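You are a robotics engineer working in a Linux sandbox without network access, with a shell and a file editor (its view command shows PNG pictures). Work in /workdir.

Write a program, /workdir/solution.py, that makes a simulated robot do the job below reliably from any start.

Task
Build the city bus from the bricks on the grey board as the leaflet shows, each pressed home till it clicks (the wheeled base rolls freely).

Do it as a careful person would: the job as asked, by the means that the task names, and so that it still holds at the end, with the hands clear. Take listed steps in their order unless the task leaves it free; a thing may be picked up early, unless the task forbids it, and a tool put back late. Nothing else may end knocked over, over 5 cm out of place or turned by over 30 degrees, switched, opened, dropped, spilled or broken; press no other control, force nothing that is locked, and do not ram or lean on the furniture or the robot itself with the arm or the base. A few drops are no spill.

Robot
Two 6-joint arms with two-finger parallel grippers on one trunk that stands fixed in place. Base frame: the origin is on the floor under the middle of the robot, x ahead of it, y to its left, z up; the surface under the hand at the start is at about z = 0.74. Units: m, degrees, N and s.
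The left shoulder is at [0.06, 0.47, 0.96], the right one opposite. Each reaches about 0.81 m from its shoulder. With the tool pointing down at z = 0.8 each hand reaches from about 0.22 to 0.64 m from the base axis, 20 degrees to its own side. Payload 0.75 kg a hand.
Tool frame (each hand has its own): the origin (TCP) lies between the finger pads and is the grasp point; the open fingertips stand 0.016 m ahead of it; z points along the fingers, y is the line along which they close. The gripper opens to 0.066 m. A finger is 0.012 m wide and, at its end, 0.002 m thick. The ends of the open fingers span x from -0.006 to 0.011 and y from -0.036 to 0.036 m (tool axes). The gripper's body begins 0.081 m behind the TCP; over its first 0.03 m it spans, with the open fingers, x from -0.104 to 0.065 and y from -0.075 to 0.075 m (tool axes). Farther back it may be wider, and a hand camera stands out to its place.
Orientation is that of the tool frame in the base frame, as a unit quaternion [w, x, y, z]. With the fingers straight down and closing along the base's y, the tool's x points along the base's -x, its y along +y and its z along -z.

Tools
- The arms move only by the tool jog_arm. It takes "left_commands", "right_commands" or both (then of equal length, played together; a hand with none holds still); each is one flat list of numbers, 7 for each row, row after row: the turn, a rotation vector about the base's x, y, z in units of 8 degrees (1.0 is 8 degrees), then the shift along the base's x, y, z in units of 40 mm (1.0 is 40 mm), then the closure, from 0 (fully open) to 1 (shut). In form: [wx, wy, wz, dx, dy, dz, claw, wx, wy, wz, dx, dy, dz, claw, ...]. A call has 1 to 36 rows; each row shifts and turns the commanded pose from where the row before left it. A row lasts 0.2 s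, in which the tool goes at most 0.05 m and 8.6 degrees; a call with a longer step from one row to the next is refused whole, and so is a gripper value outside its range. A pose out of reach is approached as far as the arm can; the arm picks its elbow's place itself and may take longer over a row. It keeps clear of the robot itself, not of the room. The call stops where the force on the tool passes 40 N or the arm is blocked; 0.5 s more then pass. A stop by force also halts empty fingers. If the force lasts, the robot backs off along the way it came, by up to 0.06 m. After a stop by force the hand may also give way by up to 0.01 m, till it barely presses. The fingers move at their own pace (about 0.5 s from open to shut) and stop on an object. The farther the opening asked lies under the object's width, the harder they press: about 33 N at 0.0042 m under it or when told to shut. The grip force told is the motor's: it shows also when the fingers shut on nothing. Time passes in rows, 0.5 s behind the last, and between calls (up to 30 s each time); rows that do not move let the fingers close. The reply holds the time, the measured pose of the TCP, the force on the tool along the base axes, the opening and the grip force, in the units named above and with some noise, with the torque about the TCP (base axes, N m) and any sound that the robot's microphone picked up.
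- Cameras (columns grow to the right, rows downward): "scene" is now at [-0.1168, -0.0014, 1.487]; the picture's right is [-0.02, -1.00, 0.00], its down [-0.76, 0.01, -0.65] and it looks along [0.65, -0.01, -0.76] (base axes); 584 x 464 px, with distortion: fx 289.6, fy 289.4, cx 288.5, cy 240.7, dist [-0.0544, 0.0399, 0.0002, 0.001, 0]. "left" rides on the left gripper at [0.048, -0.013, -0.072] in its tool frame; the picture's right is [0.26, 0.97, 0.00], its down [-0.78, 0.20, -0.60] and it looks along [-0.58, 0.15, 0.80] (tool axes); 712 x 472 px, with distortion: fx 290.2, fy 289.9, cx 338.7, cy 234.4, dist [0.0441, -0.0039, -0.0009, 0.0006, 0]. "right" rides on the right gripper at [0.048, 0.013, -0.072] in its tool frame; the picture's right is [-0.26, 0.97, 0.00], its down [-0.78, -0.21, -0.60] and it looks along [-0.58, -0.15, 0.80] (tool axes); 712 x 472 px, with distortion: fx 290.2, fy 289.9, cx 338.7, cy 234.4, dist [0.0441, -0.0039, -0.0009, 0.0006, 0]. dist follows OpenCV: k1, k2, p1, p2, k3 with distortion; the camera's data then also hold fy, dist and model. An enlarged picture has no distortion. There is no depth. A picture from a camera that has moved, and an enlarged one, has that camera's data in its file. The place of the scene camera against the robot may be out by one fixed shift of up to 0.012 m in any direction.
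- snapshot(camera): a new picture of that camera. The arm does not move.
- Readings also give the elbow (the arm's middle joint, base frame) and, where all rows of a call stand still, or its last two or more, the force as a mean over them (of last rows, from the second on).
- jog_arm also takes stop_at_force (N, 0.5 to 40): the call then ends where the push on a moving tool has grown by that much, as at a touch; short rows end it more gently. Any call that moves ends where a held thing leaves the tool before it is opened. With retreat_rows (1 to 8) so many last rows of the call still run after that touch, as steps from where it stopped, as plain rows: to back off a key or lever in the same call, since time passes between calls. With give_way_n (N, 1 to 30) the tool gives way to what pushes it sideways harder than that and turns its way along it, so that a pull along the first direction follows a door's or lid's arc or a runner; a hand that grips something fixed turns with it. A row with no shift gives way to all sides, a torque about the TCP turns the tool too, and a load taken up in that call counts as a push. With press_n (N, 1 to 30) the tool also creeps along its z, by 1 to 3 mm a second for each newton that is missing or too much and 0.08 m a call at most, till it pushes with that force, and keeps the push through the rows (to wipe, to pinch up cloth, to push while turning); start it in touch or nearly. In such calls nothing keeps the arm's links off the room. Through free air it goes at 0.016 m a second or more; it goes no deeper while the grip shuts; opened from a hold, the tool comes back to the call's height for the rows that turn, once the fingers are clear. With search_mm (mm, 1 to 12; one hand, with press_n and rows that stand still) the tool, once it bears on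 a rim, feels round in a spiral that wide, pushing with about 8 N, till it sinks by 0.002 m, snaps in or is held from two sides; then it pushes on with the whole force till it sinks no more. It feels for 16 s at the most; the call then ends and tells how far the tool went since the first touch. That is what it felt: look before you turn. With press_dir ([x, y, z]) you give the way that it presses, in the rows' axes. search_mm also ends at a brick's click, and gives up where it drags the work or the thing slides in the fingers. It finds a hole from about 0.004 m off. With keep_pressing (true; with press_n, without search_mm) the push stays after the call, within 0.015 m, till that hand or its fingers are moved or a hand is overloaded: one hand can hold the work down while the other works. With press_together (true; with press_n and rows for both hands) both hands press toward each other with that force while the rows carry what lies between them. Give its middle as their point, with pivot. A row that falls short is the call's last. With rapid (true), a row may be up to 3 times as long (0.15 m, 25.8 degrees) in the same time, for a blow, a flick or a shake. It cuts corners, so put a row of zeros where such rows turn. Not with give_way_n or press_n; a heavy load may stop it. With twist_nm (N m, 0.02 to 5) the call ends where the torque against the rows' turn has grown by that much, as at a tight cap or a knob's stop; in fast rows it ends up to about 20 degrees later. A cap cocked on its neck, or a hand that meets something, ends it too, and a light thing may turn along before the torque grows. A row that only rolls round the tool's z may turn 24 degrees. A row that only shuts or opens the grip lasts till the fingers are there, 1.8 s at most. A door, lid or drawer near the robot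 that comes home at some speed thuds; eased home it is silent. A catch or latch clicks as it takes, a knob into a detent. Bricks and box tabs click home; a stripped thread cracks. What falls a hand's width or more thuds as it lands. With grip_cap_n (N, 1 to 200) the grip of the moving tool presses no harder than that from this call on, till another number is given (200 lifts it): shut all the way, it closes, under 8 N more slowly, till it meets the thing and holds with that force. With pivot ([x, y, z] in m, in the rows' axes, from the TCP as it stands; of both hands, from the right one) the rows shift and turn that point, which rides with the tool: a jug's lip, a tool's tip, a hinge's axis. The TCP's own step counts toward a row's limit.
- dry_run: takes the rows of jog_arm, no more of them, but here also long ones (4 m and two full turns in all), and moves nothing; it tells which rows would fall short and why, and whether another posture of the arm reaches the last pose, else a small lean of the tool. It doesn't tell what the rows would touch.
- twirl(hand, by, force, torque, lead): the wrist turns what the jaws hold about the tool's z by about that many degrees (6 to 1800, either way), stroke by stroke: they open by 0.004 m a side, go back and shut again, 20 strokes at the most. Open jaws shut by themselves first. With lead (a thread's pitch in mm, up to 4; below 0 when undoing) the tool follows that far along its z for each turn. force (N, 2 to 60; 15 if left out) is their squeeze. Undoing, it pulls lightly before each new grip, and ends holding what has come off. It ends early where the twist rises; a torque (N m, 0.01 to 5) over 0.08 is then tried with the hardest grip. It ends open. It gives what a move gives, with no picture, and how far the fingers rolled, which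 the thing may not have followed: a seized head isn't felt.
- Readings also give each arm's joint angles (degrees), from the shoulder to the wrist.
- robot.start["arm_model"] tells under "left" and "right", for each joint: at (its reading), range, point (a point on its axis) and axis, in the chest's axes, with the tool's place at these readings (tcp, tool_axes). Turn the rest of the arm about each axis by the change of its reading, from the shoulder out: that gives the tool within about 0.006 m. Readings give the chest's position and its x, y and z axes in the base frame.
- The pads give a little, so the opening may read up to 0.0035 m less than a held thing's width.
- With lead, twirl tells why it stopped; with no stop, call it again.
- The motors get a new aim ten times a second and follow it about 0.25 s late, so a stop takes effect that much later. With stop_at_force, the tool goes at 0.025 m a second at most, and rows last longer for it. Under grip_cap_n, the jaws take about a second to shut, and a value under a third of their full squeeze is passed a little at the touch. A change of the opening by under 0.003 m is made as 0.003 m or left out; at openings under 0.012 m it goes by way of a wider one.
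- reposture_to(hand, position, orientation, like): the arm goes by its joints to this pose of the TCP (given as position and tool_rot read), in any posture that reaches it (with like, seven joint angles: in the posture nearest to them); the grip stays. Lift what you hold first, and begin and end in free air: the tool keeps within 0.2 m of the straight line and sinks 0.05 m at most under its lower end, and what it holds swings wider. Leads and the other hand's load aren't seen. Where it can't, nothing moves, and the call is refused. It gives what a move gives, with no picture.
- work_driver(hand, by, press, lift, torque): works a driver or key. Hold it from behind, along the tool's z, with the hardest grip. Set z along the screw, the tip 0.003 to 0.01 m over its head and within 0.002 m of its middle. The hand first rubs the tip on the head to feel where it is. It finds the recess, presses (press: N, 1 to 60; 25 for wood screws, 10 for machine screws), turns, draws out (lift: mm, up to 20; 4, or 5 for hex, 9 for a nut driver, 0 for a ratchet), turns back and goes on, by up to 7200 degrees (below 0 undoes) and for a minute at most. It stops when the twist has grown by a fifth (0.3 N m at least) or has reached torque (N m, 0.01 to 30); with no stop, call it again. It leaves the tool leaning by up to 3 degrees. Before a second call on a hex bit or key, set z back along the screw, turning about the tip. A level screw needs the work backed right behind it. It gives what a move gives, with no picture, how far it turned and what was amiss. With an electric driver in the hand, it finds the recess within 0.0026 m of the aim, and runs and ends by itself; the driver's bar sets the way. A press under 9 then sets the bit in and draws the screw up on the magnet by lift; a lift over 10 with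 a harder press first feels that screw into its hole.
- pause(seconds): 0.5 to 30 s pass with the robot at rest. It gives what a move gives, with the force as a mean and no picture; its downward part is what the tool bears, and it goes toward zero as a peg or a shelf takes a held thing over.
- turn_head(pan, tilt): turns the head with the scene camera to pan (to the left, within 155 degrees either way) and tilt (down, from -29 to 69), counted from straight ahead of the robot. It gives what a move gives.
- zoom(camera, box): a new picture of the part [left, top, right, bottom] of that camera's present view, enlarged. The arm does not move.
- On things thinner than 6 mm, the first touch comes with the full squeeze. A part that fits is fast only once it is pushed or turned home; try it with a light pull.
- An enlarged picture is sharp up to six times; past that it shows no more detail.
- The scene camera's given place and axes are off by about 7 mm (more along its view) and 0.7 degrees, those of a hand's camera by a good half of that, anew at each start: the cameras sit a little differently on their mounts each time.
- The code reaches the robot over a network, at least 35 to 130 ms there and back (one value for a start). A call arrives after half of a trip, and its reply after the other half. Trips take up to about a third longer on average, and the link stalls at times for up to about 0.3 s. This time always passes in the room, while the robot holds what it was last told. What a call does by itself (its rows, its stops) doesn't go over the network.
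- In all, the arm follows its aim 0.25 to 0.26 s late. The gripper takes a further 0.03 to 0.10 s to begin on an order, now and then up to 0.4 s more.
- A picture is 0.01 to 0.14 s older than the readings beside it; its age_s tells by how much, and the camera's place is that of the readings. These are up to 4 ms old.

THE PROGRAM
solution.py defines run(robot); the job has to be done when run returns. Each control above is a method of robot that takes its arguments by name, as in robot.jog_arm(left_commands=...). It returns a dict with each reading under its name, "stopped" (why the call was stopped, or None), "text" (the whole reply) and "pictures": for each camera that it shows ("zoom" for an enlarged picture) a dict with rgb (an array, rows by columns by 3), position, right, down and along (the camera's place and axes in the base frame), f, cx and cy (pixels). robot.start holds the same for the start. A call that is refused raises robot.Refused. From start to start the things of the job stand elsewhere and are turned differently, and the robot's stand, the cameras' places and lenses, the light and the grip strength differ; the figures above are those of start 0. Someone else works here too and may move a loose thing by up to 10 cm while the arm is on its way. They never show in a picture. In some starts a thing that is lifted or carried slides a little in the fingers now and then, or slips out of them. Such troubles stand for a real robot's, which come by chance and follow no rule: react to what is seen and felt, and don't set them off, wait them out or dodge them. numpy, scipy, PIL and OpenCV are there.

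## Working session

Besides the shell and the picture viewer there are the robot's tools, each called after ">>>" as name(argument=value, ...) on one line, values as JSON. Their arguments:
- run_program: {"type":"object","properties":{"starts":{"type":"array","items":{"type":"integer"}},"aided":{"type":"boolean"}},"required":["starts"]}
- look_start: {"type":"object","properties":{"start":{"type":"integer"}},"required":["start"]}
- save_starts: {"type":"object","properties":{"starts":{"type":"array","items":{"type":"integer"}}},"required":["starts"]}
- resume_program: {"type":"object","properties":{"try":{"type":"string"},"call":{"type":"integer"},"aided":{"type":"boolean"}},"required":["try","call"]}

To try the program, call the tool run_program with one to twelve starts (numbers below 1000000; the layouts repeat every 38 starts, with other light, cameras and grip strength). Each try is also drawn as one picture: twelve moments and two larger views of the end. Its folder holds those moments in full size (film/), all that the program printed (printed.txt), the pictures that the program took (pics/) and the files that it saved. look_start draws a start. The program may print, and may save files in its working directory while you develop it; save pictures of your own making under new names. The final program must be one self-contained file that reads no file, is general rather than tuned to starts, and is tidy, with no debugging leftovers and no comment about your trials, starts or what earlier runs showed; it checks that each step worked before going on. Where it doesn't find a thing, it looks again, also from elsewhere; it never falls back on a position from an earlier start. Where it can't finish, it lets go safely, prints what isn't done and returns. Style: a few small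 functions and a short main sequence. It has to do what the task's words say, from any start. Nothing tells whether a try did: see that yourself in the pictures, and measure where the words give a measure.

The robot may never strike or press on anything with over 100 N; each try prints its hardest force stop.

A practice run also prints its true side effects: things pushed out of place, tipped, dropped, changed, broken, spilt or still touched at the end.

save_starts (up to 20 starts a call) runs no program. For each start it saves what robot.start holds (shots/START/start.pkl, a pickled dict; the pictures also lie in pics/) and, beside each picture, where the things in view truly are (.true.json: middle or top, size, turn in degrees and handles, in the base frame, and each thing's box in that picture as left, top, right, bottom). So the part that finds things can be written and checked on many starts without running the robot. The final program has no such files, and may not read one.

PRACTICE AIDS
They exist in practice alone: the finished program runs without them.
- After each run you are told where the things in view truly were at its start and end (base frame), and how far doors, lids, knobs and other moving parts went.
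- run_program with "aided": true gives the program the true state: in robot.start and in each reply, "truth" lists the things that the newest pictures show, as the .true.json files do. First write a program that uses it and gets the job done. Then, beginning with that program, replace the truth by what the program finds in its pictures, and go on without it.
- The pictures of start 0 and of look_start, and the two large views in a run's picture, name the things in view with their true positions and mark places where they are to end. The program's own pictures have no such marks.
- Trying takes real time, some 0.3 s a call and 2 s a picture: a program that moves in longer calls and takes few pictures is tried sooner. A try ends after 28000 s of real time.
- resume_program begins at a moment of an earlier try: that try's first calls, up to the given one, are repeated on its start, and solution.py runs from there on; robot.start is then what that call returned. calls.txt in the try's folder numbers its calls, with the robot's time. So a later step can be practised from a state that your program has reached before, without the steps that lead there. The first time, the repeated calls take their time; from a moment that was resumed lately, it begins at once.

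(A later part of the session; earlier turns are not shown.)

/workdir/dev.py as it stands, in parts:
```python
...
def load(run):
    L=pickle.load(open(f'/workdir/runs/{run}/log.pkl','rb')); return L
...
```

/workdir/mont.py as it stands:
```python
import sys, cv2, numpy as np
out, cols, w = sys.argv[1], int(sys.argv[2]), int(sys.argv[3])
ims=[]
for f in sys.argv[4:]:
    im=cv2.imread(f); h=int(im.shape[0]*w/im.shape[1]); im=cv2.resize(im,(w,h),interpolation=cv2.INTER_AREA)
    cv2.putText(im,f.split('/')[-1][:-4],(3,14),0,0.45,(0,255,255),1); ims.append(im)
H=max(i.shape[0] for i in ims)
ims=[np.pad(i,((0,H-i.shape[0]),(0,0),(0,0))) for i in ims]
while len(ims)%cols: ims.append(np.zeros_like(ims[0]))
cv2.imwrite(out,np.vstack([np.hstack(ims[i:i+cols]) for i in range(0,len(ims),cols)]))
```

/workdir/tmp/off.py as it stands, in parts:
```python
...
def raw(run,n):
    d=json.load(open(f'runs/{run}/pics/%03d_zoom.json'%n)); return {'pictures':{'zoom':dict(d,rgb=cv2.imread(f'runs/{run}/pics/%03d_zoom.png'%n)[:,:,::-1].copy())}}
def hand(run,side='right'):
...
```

```bash
cd /workdir; cmp solution.py tmp/final_v3.py && echo same; cat tl.py m.sh; python tl.py 030_start59 | tail -60; for d in runs/029_* runs/030_*; do echo $d $(ls $d/pics/*.png | wc -l); done
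```

```text
same
# tl.py run [from to] : timeline of zoom pictures (hand camera places, grouped by outing)
import sys,glob,json
J=sorted(glob.glob(f'runs/{sys.argv[1]}/pics/*_zoom.json'),key=lambda j:int(j.split('/')[-1].split('_')[0]))
C=[int(l.split()[0]) for l in open(f'runs/{sys.argv[1]}/calls.txt') if l.split()[3]=='zoom']
lo,hi=(int(sys.argv[2]),int(sys.argv[3])) if len(sys.argv)>2 else (0,9999)
g=[]
def flush():
    if g:
        f=lambda d:'%d,%d,%d'%tuple(1000*x for x in d['position'])
        if len(sys.argv)>4: print(' '.join('p%d(%s)'%(n,f(d)) for n,c,d in g))
        else: print('call',g[0][1],'p%d-%d'%(g[0][0],g[-1][0]),len(g),f(g[0][2]),'->',f(g[-1][2]))
    g.clear()
for j,c in zip(J,C):
    d=json.load(open(j)); n=int(j.split('/')[-1].split('_')[0])
    if not lo<=n<=hi: continue
    if d['position'][2]>1.4: flush()
    else: g.append((n,c,d))
flush()
#!/bin/bash
# m.sh run cols width n...
r=$1; c=$2; w=$3; shift 3; python mont.py tmp/a.png $c $w $(for n in "$@"; do f=$(printf "runs/$r/pics/%03d_zoom.png" $n); [ -f $f ] && echo $f; done)
call 2 p2-4 2 303,-456,1067 -> 303,458,1069
call 24 p35-47 6 558,-230,916 -> 581,-219,841
call 47 p65-83 8 502,-189,941 -> 362,-166,875
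call 78 p100-114 6 582,-247,904 -> 505,-391,826
call 106 p131-178 21 610,-383,895 -> 503,-174,832
call 163 p193-249 22 350,-328,923 -> 536,-186,898
call 224 p259-277 8 359,280,937 -> 411,-46,866
call 257 p294-376 28 385,-83,929 -> 492,-207,903
call 345 p386-415 11 545,-511,920 -> 564,-356,903
call 382 p425-448 10 366,-168,948 -> 530,-183,939
call 414 p458-470 6 393,94,905 -> 388,20,842
call 441 p486-508 8 384,-111,947 -> 485,-204,940
call 471 p517-531 6 380,230,910 -> 386,17,844
call 499 p547-599 21 384,-108,946 -> 499,-305,945
call 559 p609-625 8 586,354,899 -> 356,-15,852
call 592 p643-666 10 380,-90,946 -> 449,-206,941
call 624 p676-691 7 401,-444,892 -> 347,-105,826
call 655 p708-717 5 417,-145,912 -> 422,-147,862
call 679 p732-745 6 344,-88,890 -> 353,-102,832
call 707 p761-770 5 379,-94,911 -> 382,-98,858
call 731 p786-811 10 416,-150,915 -> 495,-170,950
call 765 p821-844 11 444,172,917 -> 431,-67,855
call 805 p862-894 13 470,-101,918 -> 549,-320,957
call 846 p904-908 3 492,-161,978 -> 523,-228,943
call 872 p930-942 6 471,245,899 -> 374,2,839
call 900 p959-992 14 403,-15,929 -> 500,-305,964
runs/029_start32 319
runs/029_start33 375
runs/029_start34 311
runs/029_start35 348
runs/029_start36 295
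runs/029_start37 391
runs/030_start50 276
runs/030_start58 317
runs/030_start59 421
runs/030_start61 476
runs/030_start63 288
runs/030_start69 440
```

```bash
cd /workdir; cat > tmp/t52.py <<'EOF'
import glob, cv2, numpy as np, os
ims=[]
for d in sorted(glob.glob('runs/029_*'))+sorted(glob.glob('runs/030_*')):
    fs=sorted(glob.glob(d+'/pics/*_zoom.png'),key=lambda f:int(os.path.basename(f).split('_')[0]))
    im=cv2.resize(cv2.imread(fs[-1]),(460,366)); cv2.putText(im,d[-7:]+' '+os.path.basename(fs[-1])[:4],(5,22),0,.7,(0,255,255),2); ims.append(im)
cv2.imwrite('tmp/ends.png',np.vstack([np.hstack(ims[i:i+4]) for i in (0,4,8)]))
EOF
python tmp/t52.py
```

```text
(no output)
```

View /workdir/tmp/ends.png

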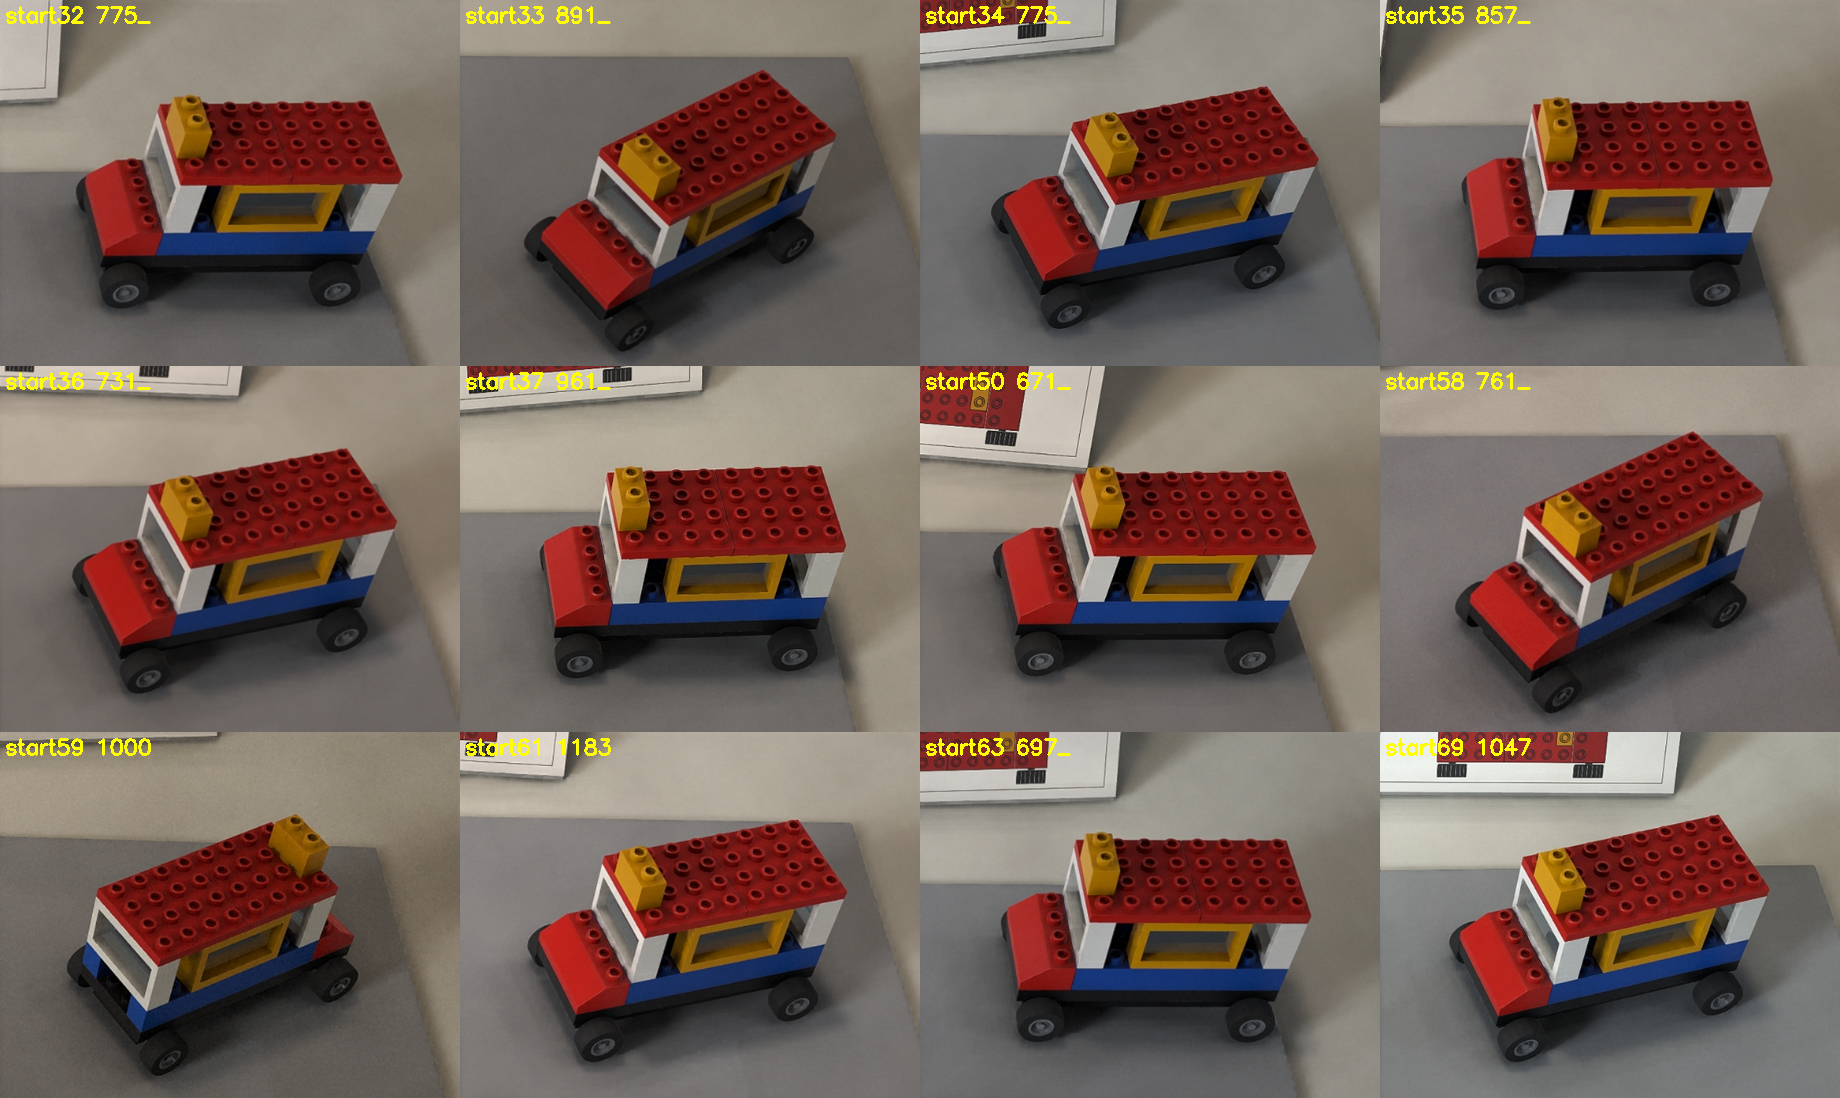

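```bash
cd /workdir; python tl.py 030_start59 860 910 v; ls *.png tmp/*leaf* runs/001*/pics runs/002*/pics 2>/dev/null | head -40; N=$(python tl.py 030_start59 860 910 v | grep -o 'p[0-9]*' | tr -d p | tail -12); ./m.sh 030_start59 4 470 $N
```

```text
p862(470,-101,918) p864(465,-99,850) p866(465,-97,835) p869(465,-96,865) p871(569,-362,974) p873(551,-320,938) p876(550,-319,931) p879(551,-319,935) p881(570,-362,974) p883(550,-322,939) p886(549,-319,930) p890(550,-318,928) p894(549,-320,957)
p904(492,-161,978) p906(529,-230,942) p908(523,-228,943)
runs/002_start0/pics:
000_left.json
000_left.png
000_right.json
000_right.png
000_scene.json
000_scene.png
001_zoom.json
001_zoom.png
002_zoom.json
002_zoom.png
003_zoom.json
003_zoom.png
004_zoom.json
004_zoom.png
005_zoom.json
005_zoom.png
006_zoom.json
006_zoom.png
007_zoom.json
007_zoom.png
```

View /workdir/tmp/a.png

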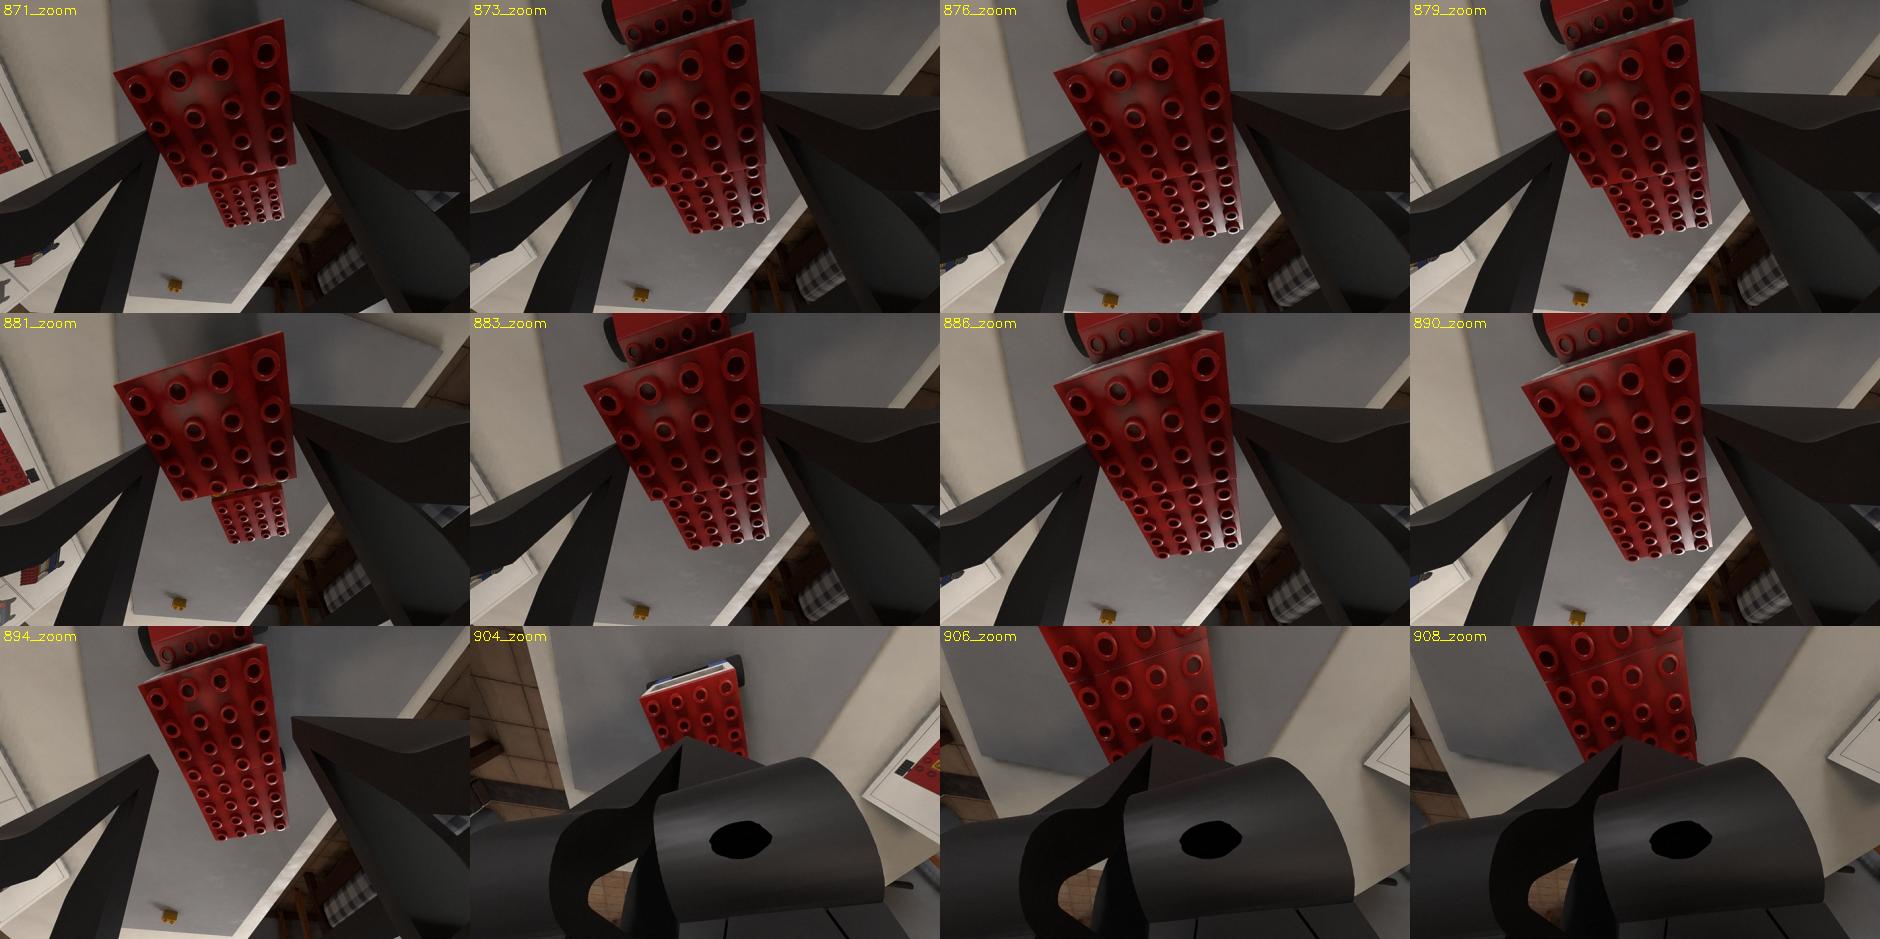

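```bash
cd /workdir; cat > tmp/t53.py <<'EOF'
import glob, cv2, numpy as np, os, json
d='runs/030_start59/pics/'
def crop(n,P=(.53,-.264,.80),span=.24):
    j=json.load(open(d+'%03d_zoom.json'%n)); im=cv2.imread(d+'%03d_zoom.png'%n)
    v=np.array(P)-j['position']; z=v@j['along']; u=j['f']*(v@j['right'])/z+j['cx']; w=j['f']*(v@j['down'])/z+j['cy']
    if not(z>0 and 60<u<im.shape[1]-60 and 60<w<im.shape[0]-60) or j['position'][2]<1.4: return None
    s=620/(j['f']*span/z); o=cv2.warpAffine(im,np.array([[s,0,310-s*u],[0,s,240-s*w]]),(620,480),flags=cv2.INTER_CUBIC)
    cv2.putText(o,str(n),(5,22),0,.7,(0,255,255),2); return j['f'],n,o
ims=[]
for a,b in ((771,785),(812,820),(845,861),(993,1001)):
    c=[crop(n) for n in range(a,b+1) if os.path.exists(d+'%03d_zoom.png'%n)]; ims.append(max((x for x in c if x),key=lambda x:x[:2])[2])
cv2.imwrite('tmp/a.png',np.vstack([np.hstack(ims[:2]),np.hstack(ims[2:])]))
EOF
python tmp/t53.py; python mont.py tmp/b.png 3 600 runs/002_start0/pics/00[1-6]_zoom.png
```

```text
(no output)
```

View /workdir/tmp/a.png

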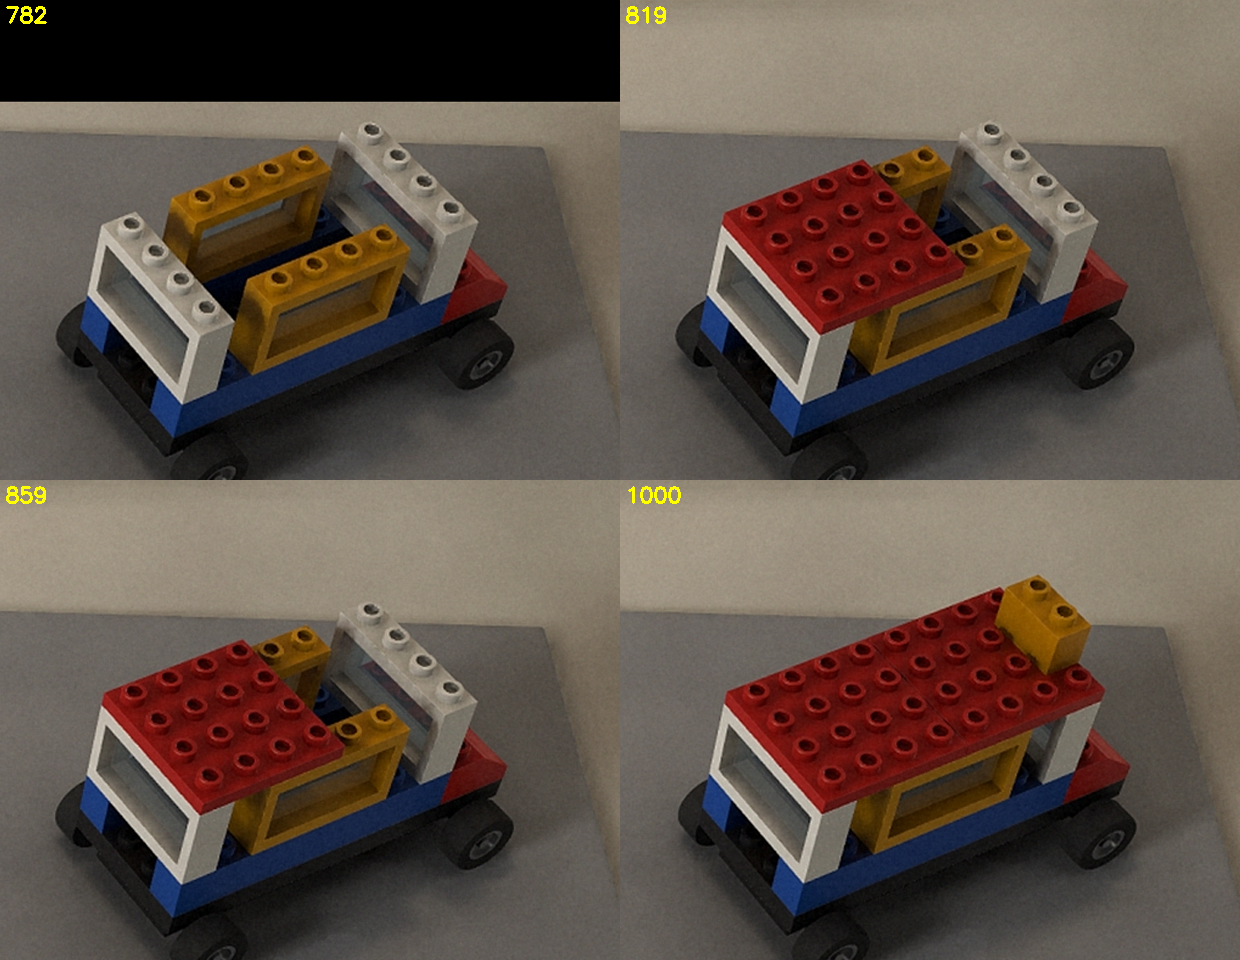

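View /workdir/tmp/b.png

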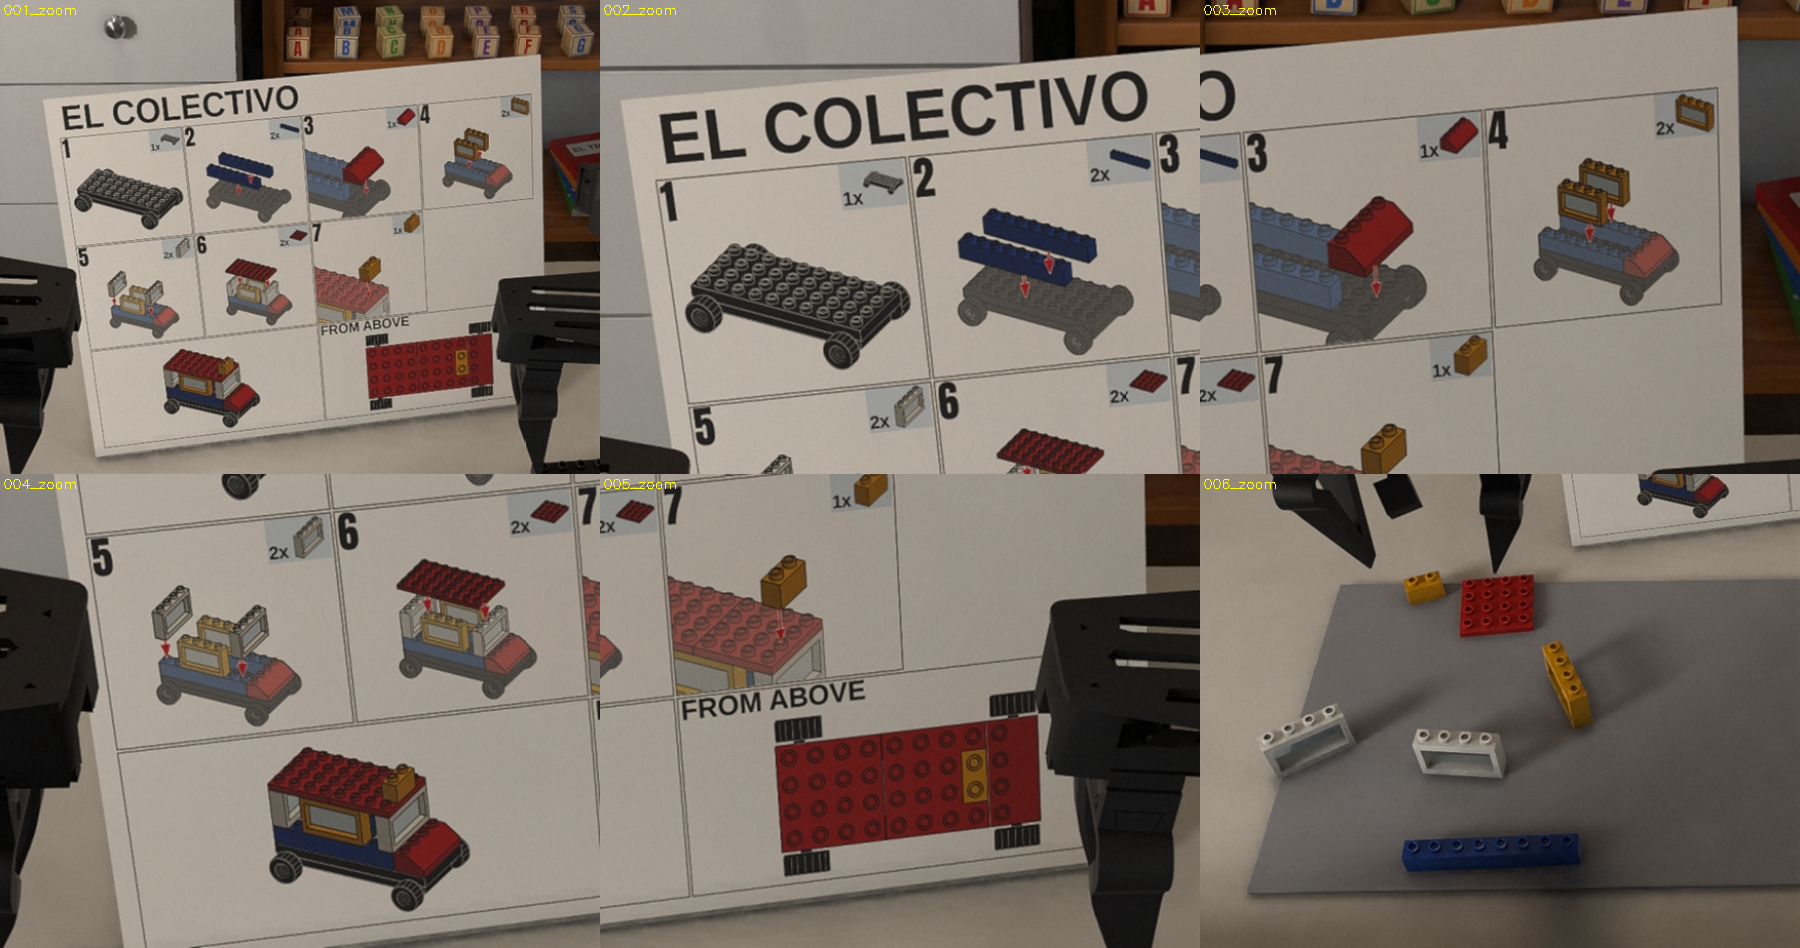

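```bash
cd /workdir; cmp solution.py runs/030_start50/solution.py && cmp solution.py runs/029_start32/solution.py && echo "same file as tried"; awk 'length>120' solution.py; grep -nE "open\(|pickle|truth|imwrite|imread|print\(|start [0-9]|debug|TODO" solution.py; python -m pyflakes solution.py 2>&1 | head; grep -n "#" solution.py
```

```text
same file as tried
1546:            print(f"Setback: {setback}.")
1562:    print(f"Not done: {'; '.join(faults)}." if faults else "The bus is built, and every piece has clicked home.")
1575:        print(f"Setback: {setback}.")
python3.13: No module named pyflakes
38:# ---------------------------------------------------------------- poses
87:# ---------------------------------------------------------------- shapes
91:DECK, AXLE = 0.032, 0.065  # the top of the wheeled base without its studs, and half the way between its axles
92:SPACING = 0.0015  # between the samples of an edge
225:# ---------------------------------------------------------------- the leaflet
287:# The bus as it stands after no step, one step, two steps and so on.
322:# ---------------------------------------------------------------- pictures
510:# ---------------------------------------------------------------- arms
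512:OPEN, EMPTY = 0.066, 0.005  # widths of the gripper
513:TIP = np.array([0.0033, 0, 0.0165])  # between the fingertips, in the tool's frame
515:# By joint, from waist to wrist: its range, how much it shuns the ends (a stretched elbow turns friction into a large
516:# false force), its pace, and the lead that it needs against weight and friction.
525:STIFFNESS = 300.0  # of a joint, N m per radian
526:TOUCH = 10.0  # more upward force than friction alone makes
527:SURE, UNSURE = 0.022, 0.05  # how far off a hand's pose may be, with and without a recent sighting
716:# ---------------------------------------------------------------- looking over the table
720:FOUND = 0.55  # the score from which a fit counts
915:# ---------------------------------------------------------------- planning
917:EXTRA_MOVE, HOPELESS = 7, 80  # costs, on the scale of an arm's strain
918:ELBOW_ROOM = 0.03  # to be kept free round the bus
1186:# ---------------------------------------------------------------- handling
1434:# ---------------------------------------------------------------- the job
1437:MOST_SETBACKS = 16  # from one click to the next
```

```bash
cd /workdir; python tl.py 029_start33; echo; python tl.py 030_start69 | tail -16; ./m.sh 030_start59 4 470 715 717 732 734 768 770 786 788
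```

```text
call 2 p2-4 2 304,-455,1067 -> 304,457,1068
call 24 p35-50 6 296,-311,916 -> 489,-434,843
call 52 p69-82 6 504,-448,913 -> 500,-436,847
call 80 p101-126 9 343,-261,930 -> 526,-329,903
call 112 p136-150 6 374,293,904 -> 352,42,841
call 141 p169-193 8 359,-72,929 -> 603,-242,900
call 172 p203-207 3 389,-134,929 -> 393,-133,850
call 188 p221-235 6 450,-209,927 -> 451,-202,860
call 219 p255-291 14 394,-141,928 -> 581,-124,894
call 263 p302-315 6 577,-213,962 -> 457,-201,881
call 291 p332-343 5 522,-529,912 -> 273,-64,809
call 319 p361-382 8 353,-105,949 -> 459,-306,944
call 348 p391-404 6 358,126,925 -> 350,43,860
call 377 p422-443 9 356,-71,948 -> 501,-280,943
call 407 p453-467 7 337,382,953 -> 374,-68,887
call 439 p486-516 12 360,-99,948 -> 395,-212,946
call 477 p525-542 8 446,477,920 -> 347,15,856
call 509 p558-585 11 356,-100,949 -> 454,-311,949
call 543 p593-593 1 301,-457,1070 -> 301,-457,1070
call 553 p604-627 13 378,-269,1041 -> 359,-128,880
call 591 p643-677 14 358,-123,946 -> 455,-315,945
call 633 p687-714 11 461,-362,915 -> 501,-330,953
call 669 p724-728 3 444,-299,982 -> 443,-296,947
call 692 p747-759 6 458,186,872 -> 361,17,823
call 722 p778-801 9 406,-103,914 -> 440,-184,955
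call 754 p811-813 2 410,-239,983 -> 410,-240,947
call 778 p835-848 6 369,165,906 -> 333,4,843
call 807 p865-884 8 374,-105,929 -> 397,-220,970

call 398 p443-464 8 302,-63,945 -> 517,-285,941
call 427 p473-486 6 358,221,935 -> 301,36,869
call 457 p504-538 14 305,-69,946 -> 434,-185,946
call 498 p547-560 6 319,385,951 -> 335,-34,887
call 529 p579-603 10 305,-60,947 -> 466,-295,949
call 562 p614-651 17 430,-361,912 -> 430,-352,850
call 615 p668-668 1 300,-456,1069 -> 300,-456,1069
call 625 p679-702 13 383,-246,1038 -> 322,-224,877
call 662 p717-751 14 321,-223,947 -> 459,-301,942
call 705 p761-814 22 427,-351,915 -> 498,-326,952
call 766 p823-825 2 460,-282,981 -> 457,-276,948
call 788 p846-858 6 420,261,907 -> 336,38,846
call 818 p877-944 28 305,-11,920 -> 491,-180,969
call 893 p953-955 2 433,-218,981 -> 439,-216,948
call 917 p978-992 7 255,233,926 -> 302,51,858
call 947 p1008-1040 13 299,-38,928 -> 434,-195,970
```

View /workdir/tmp/a.png

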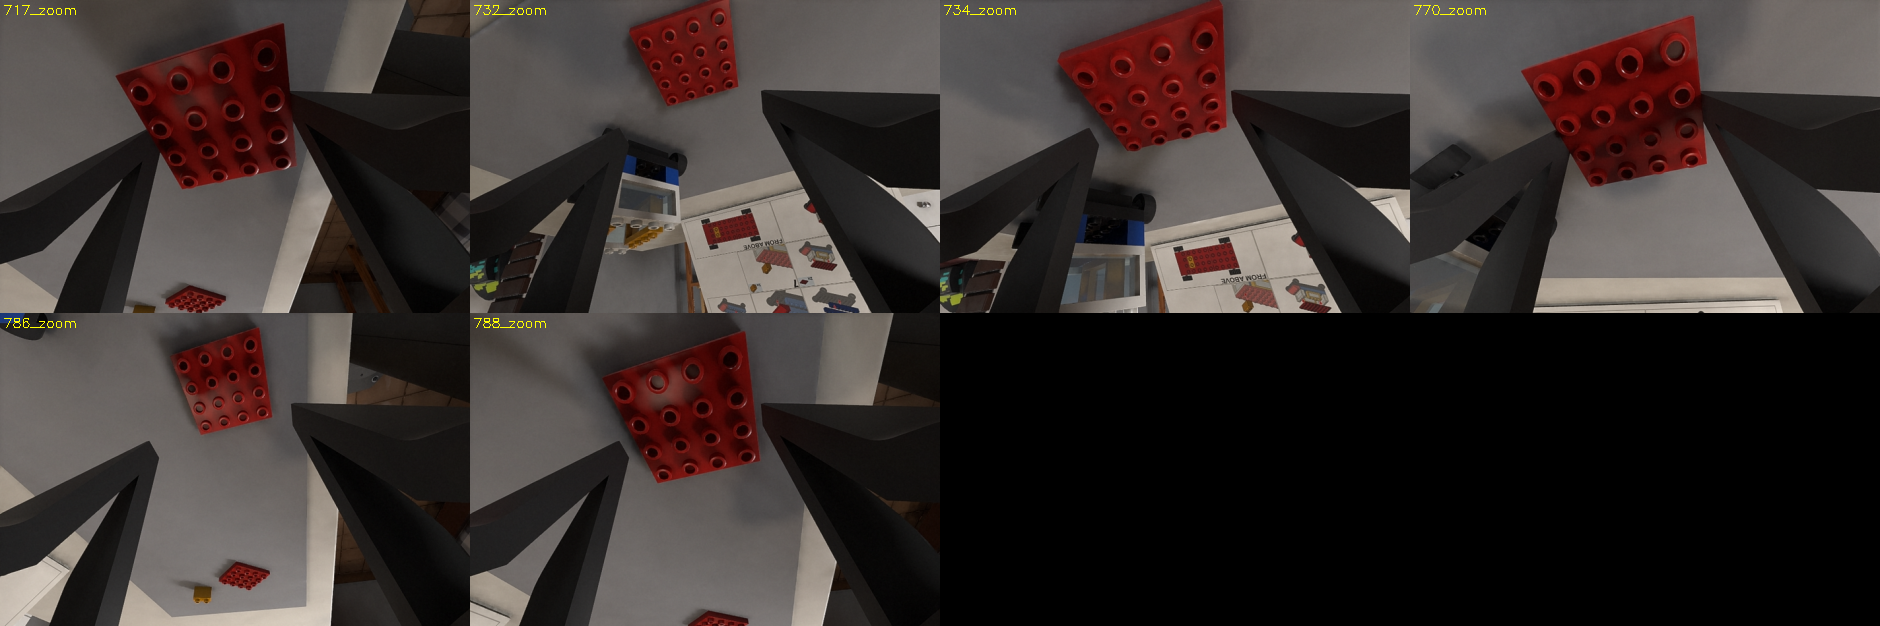

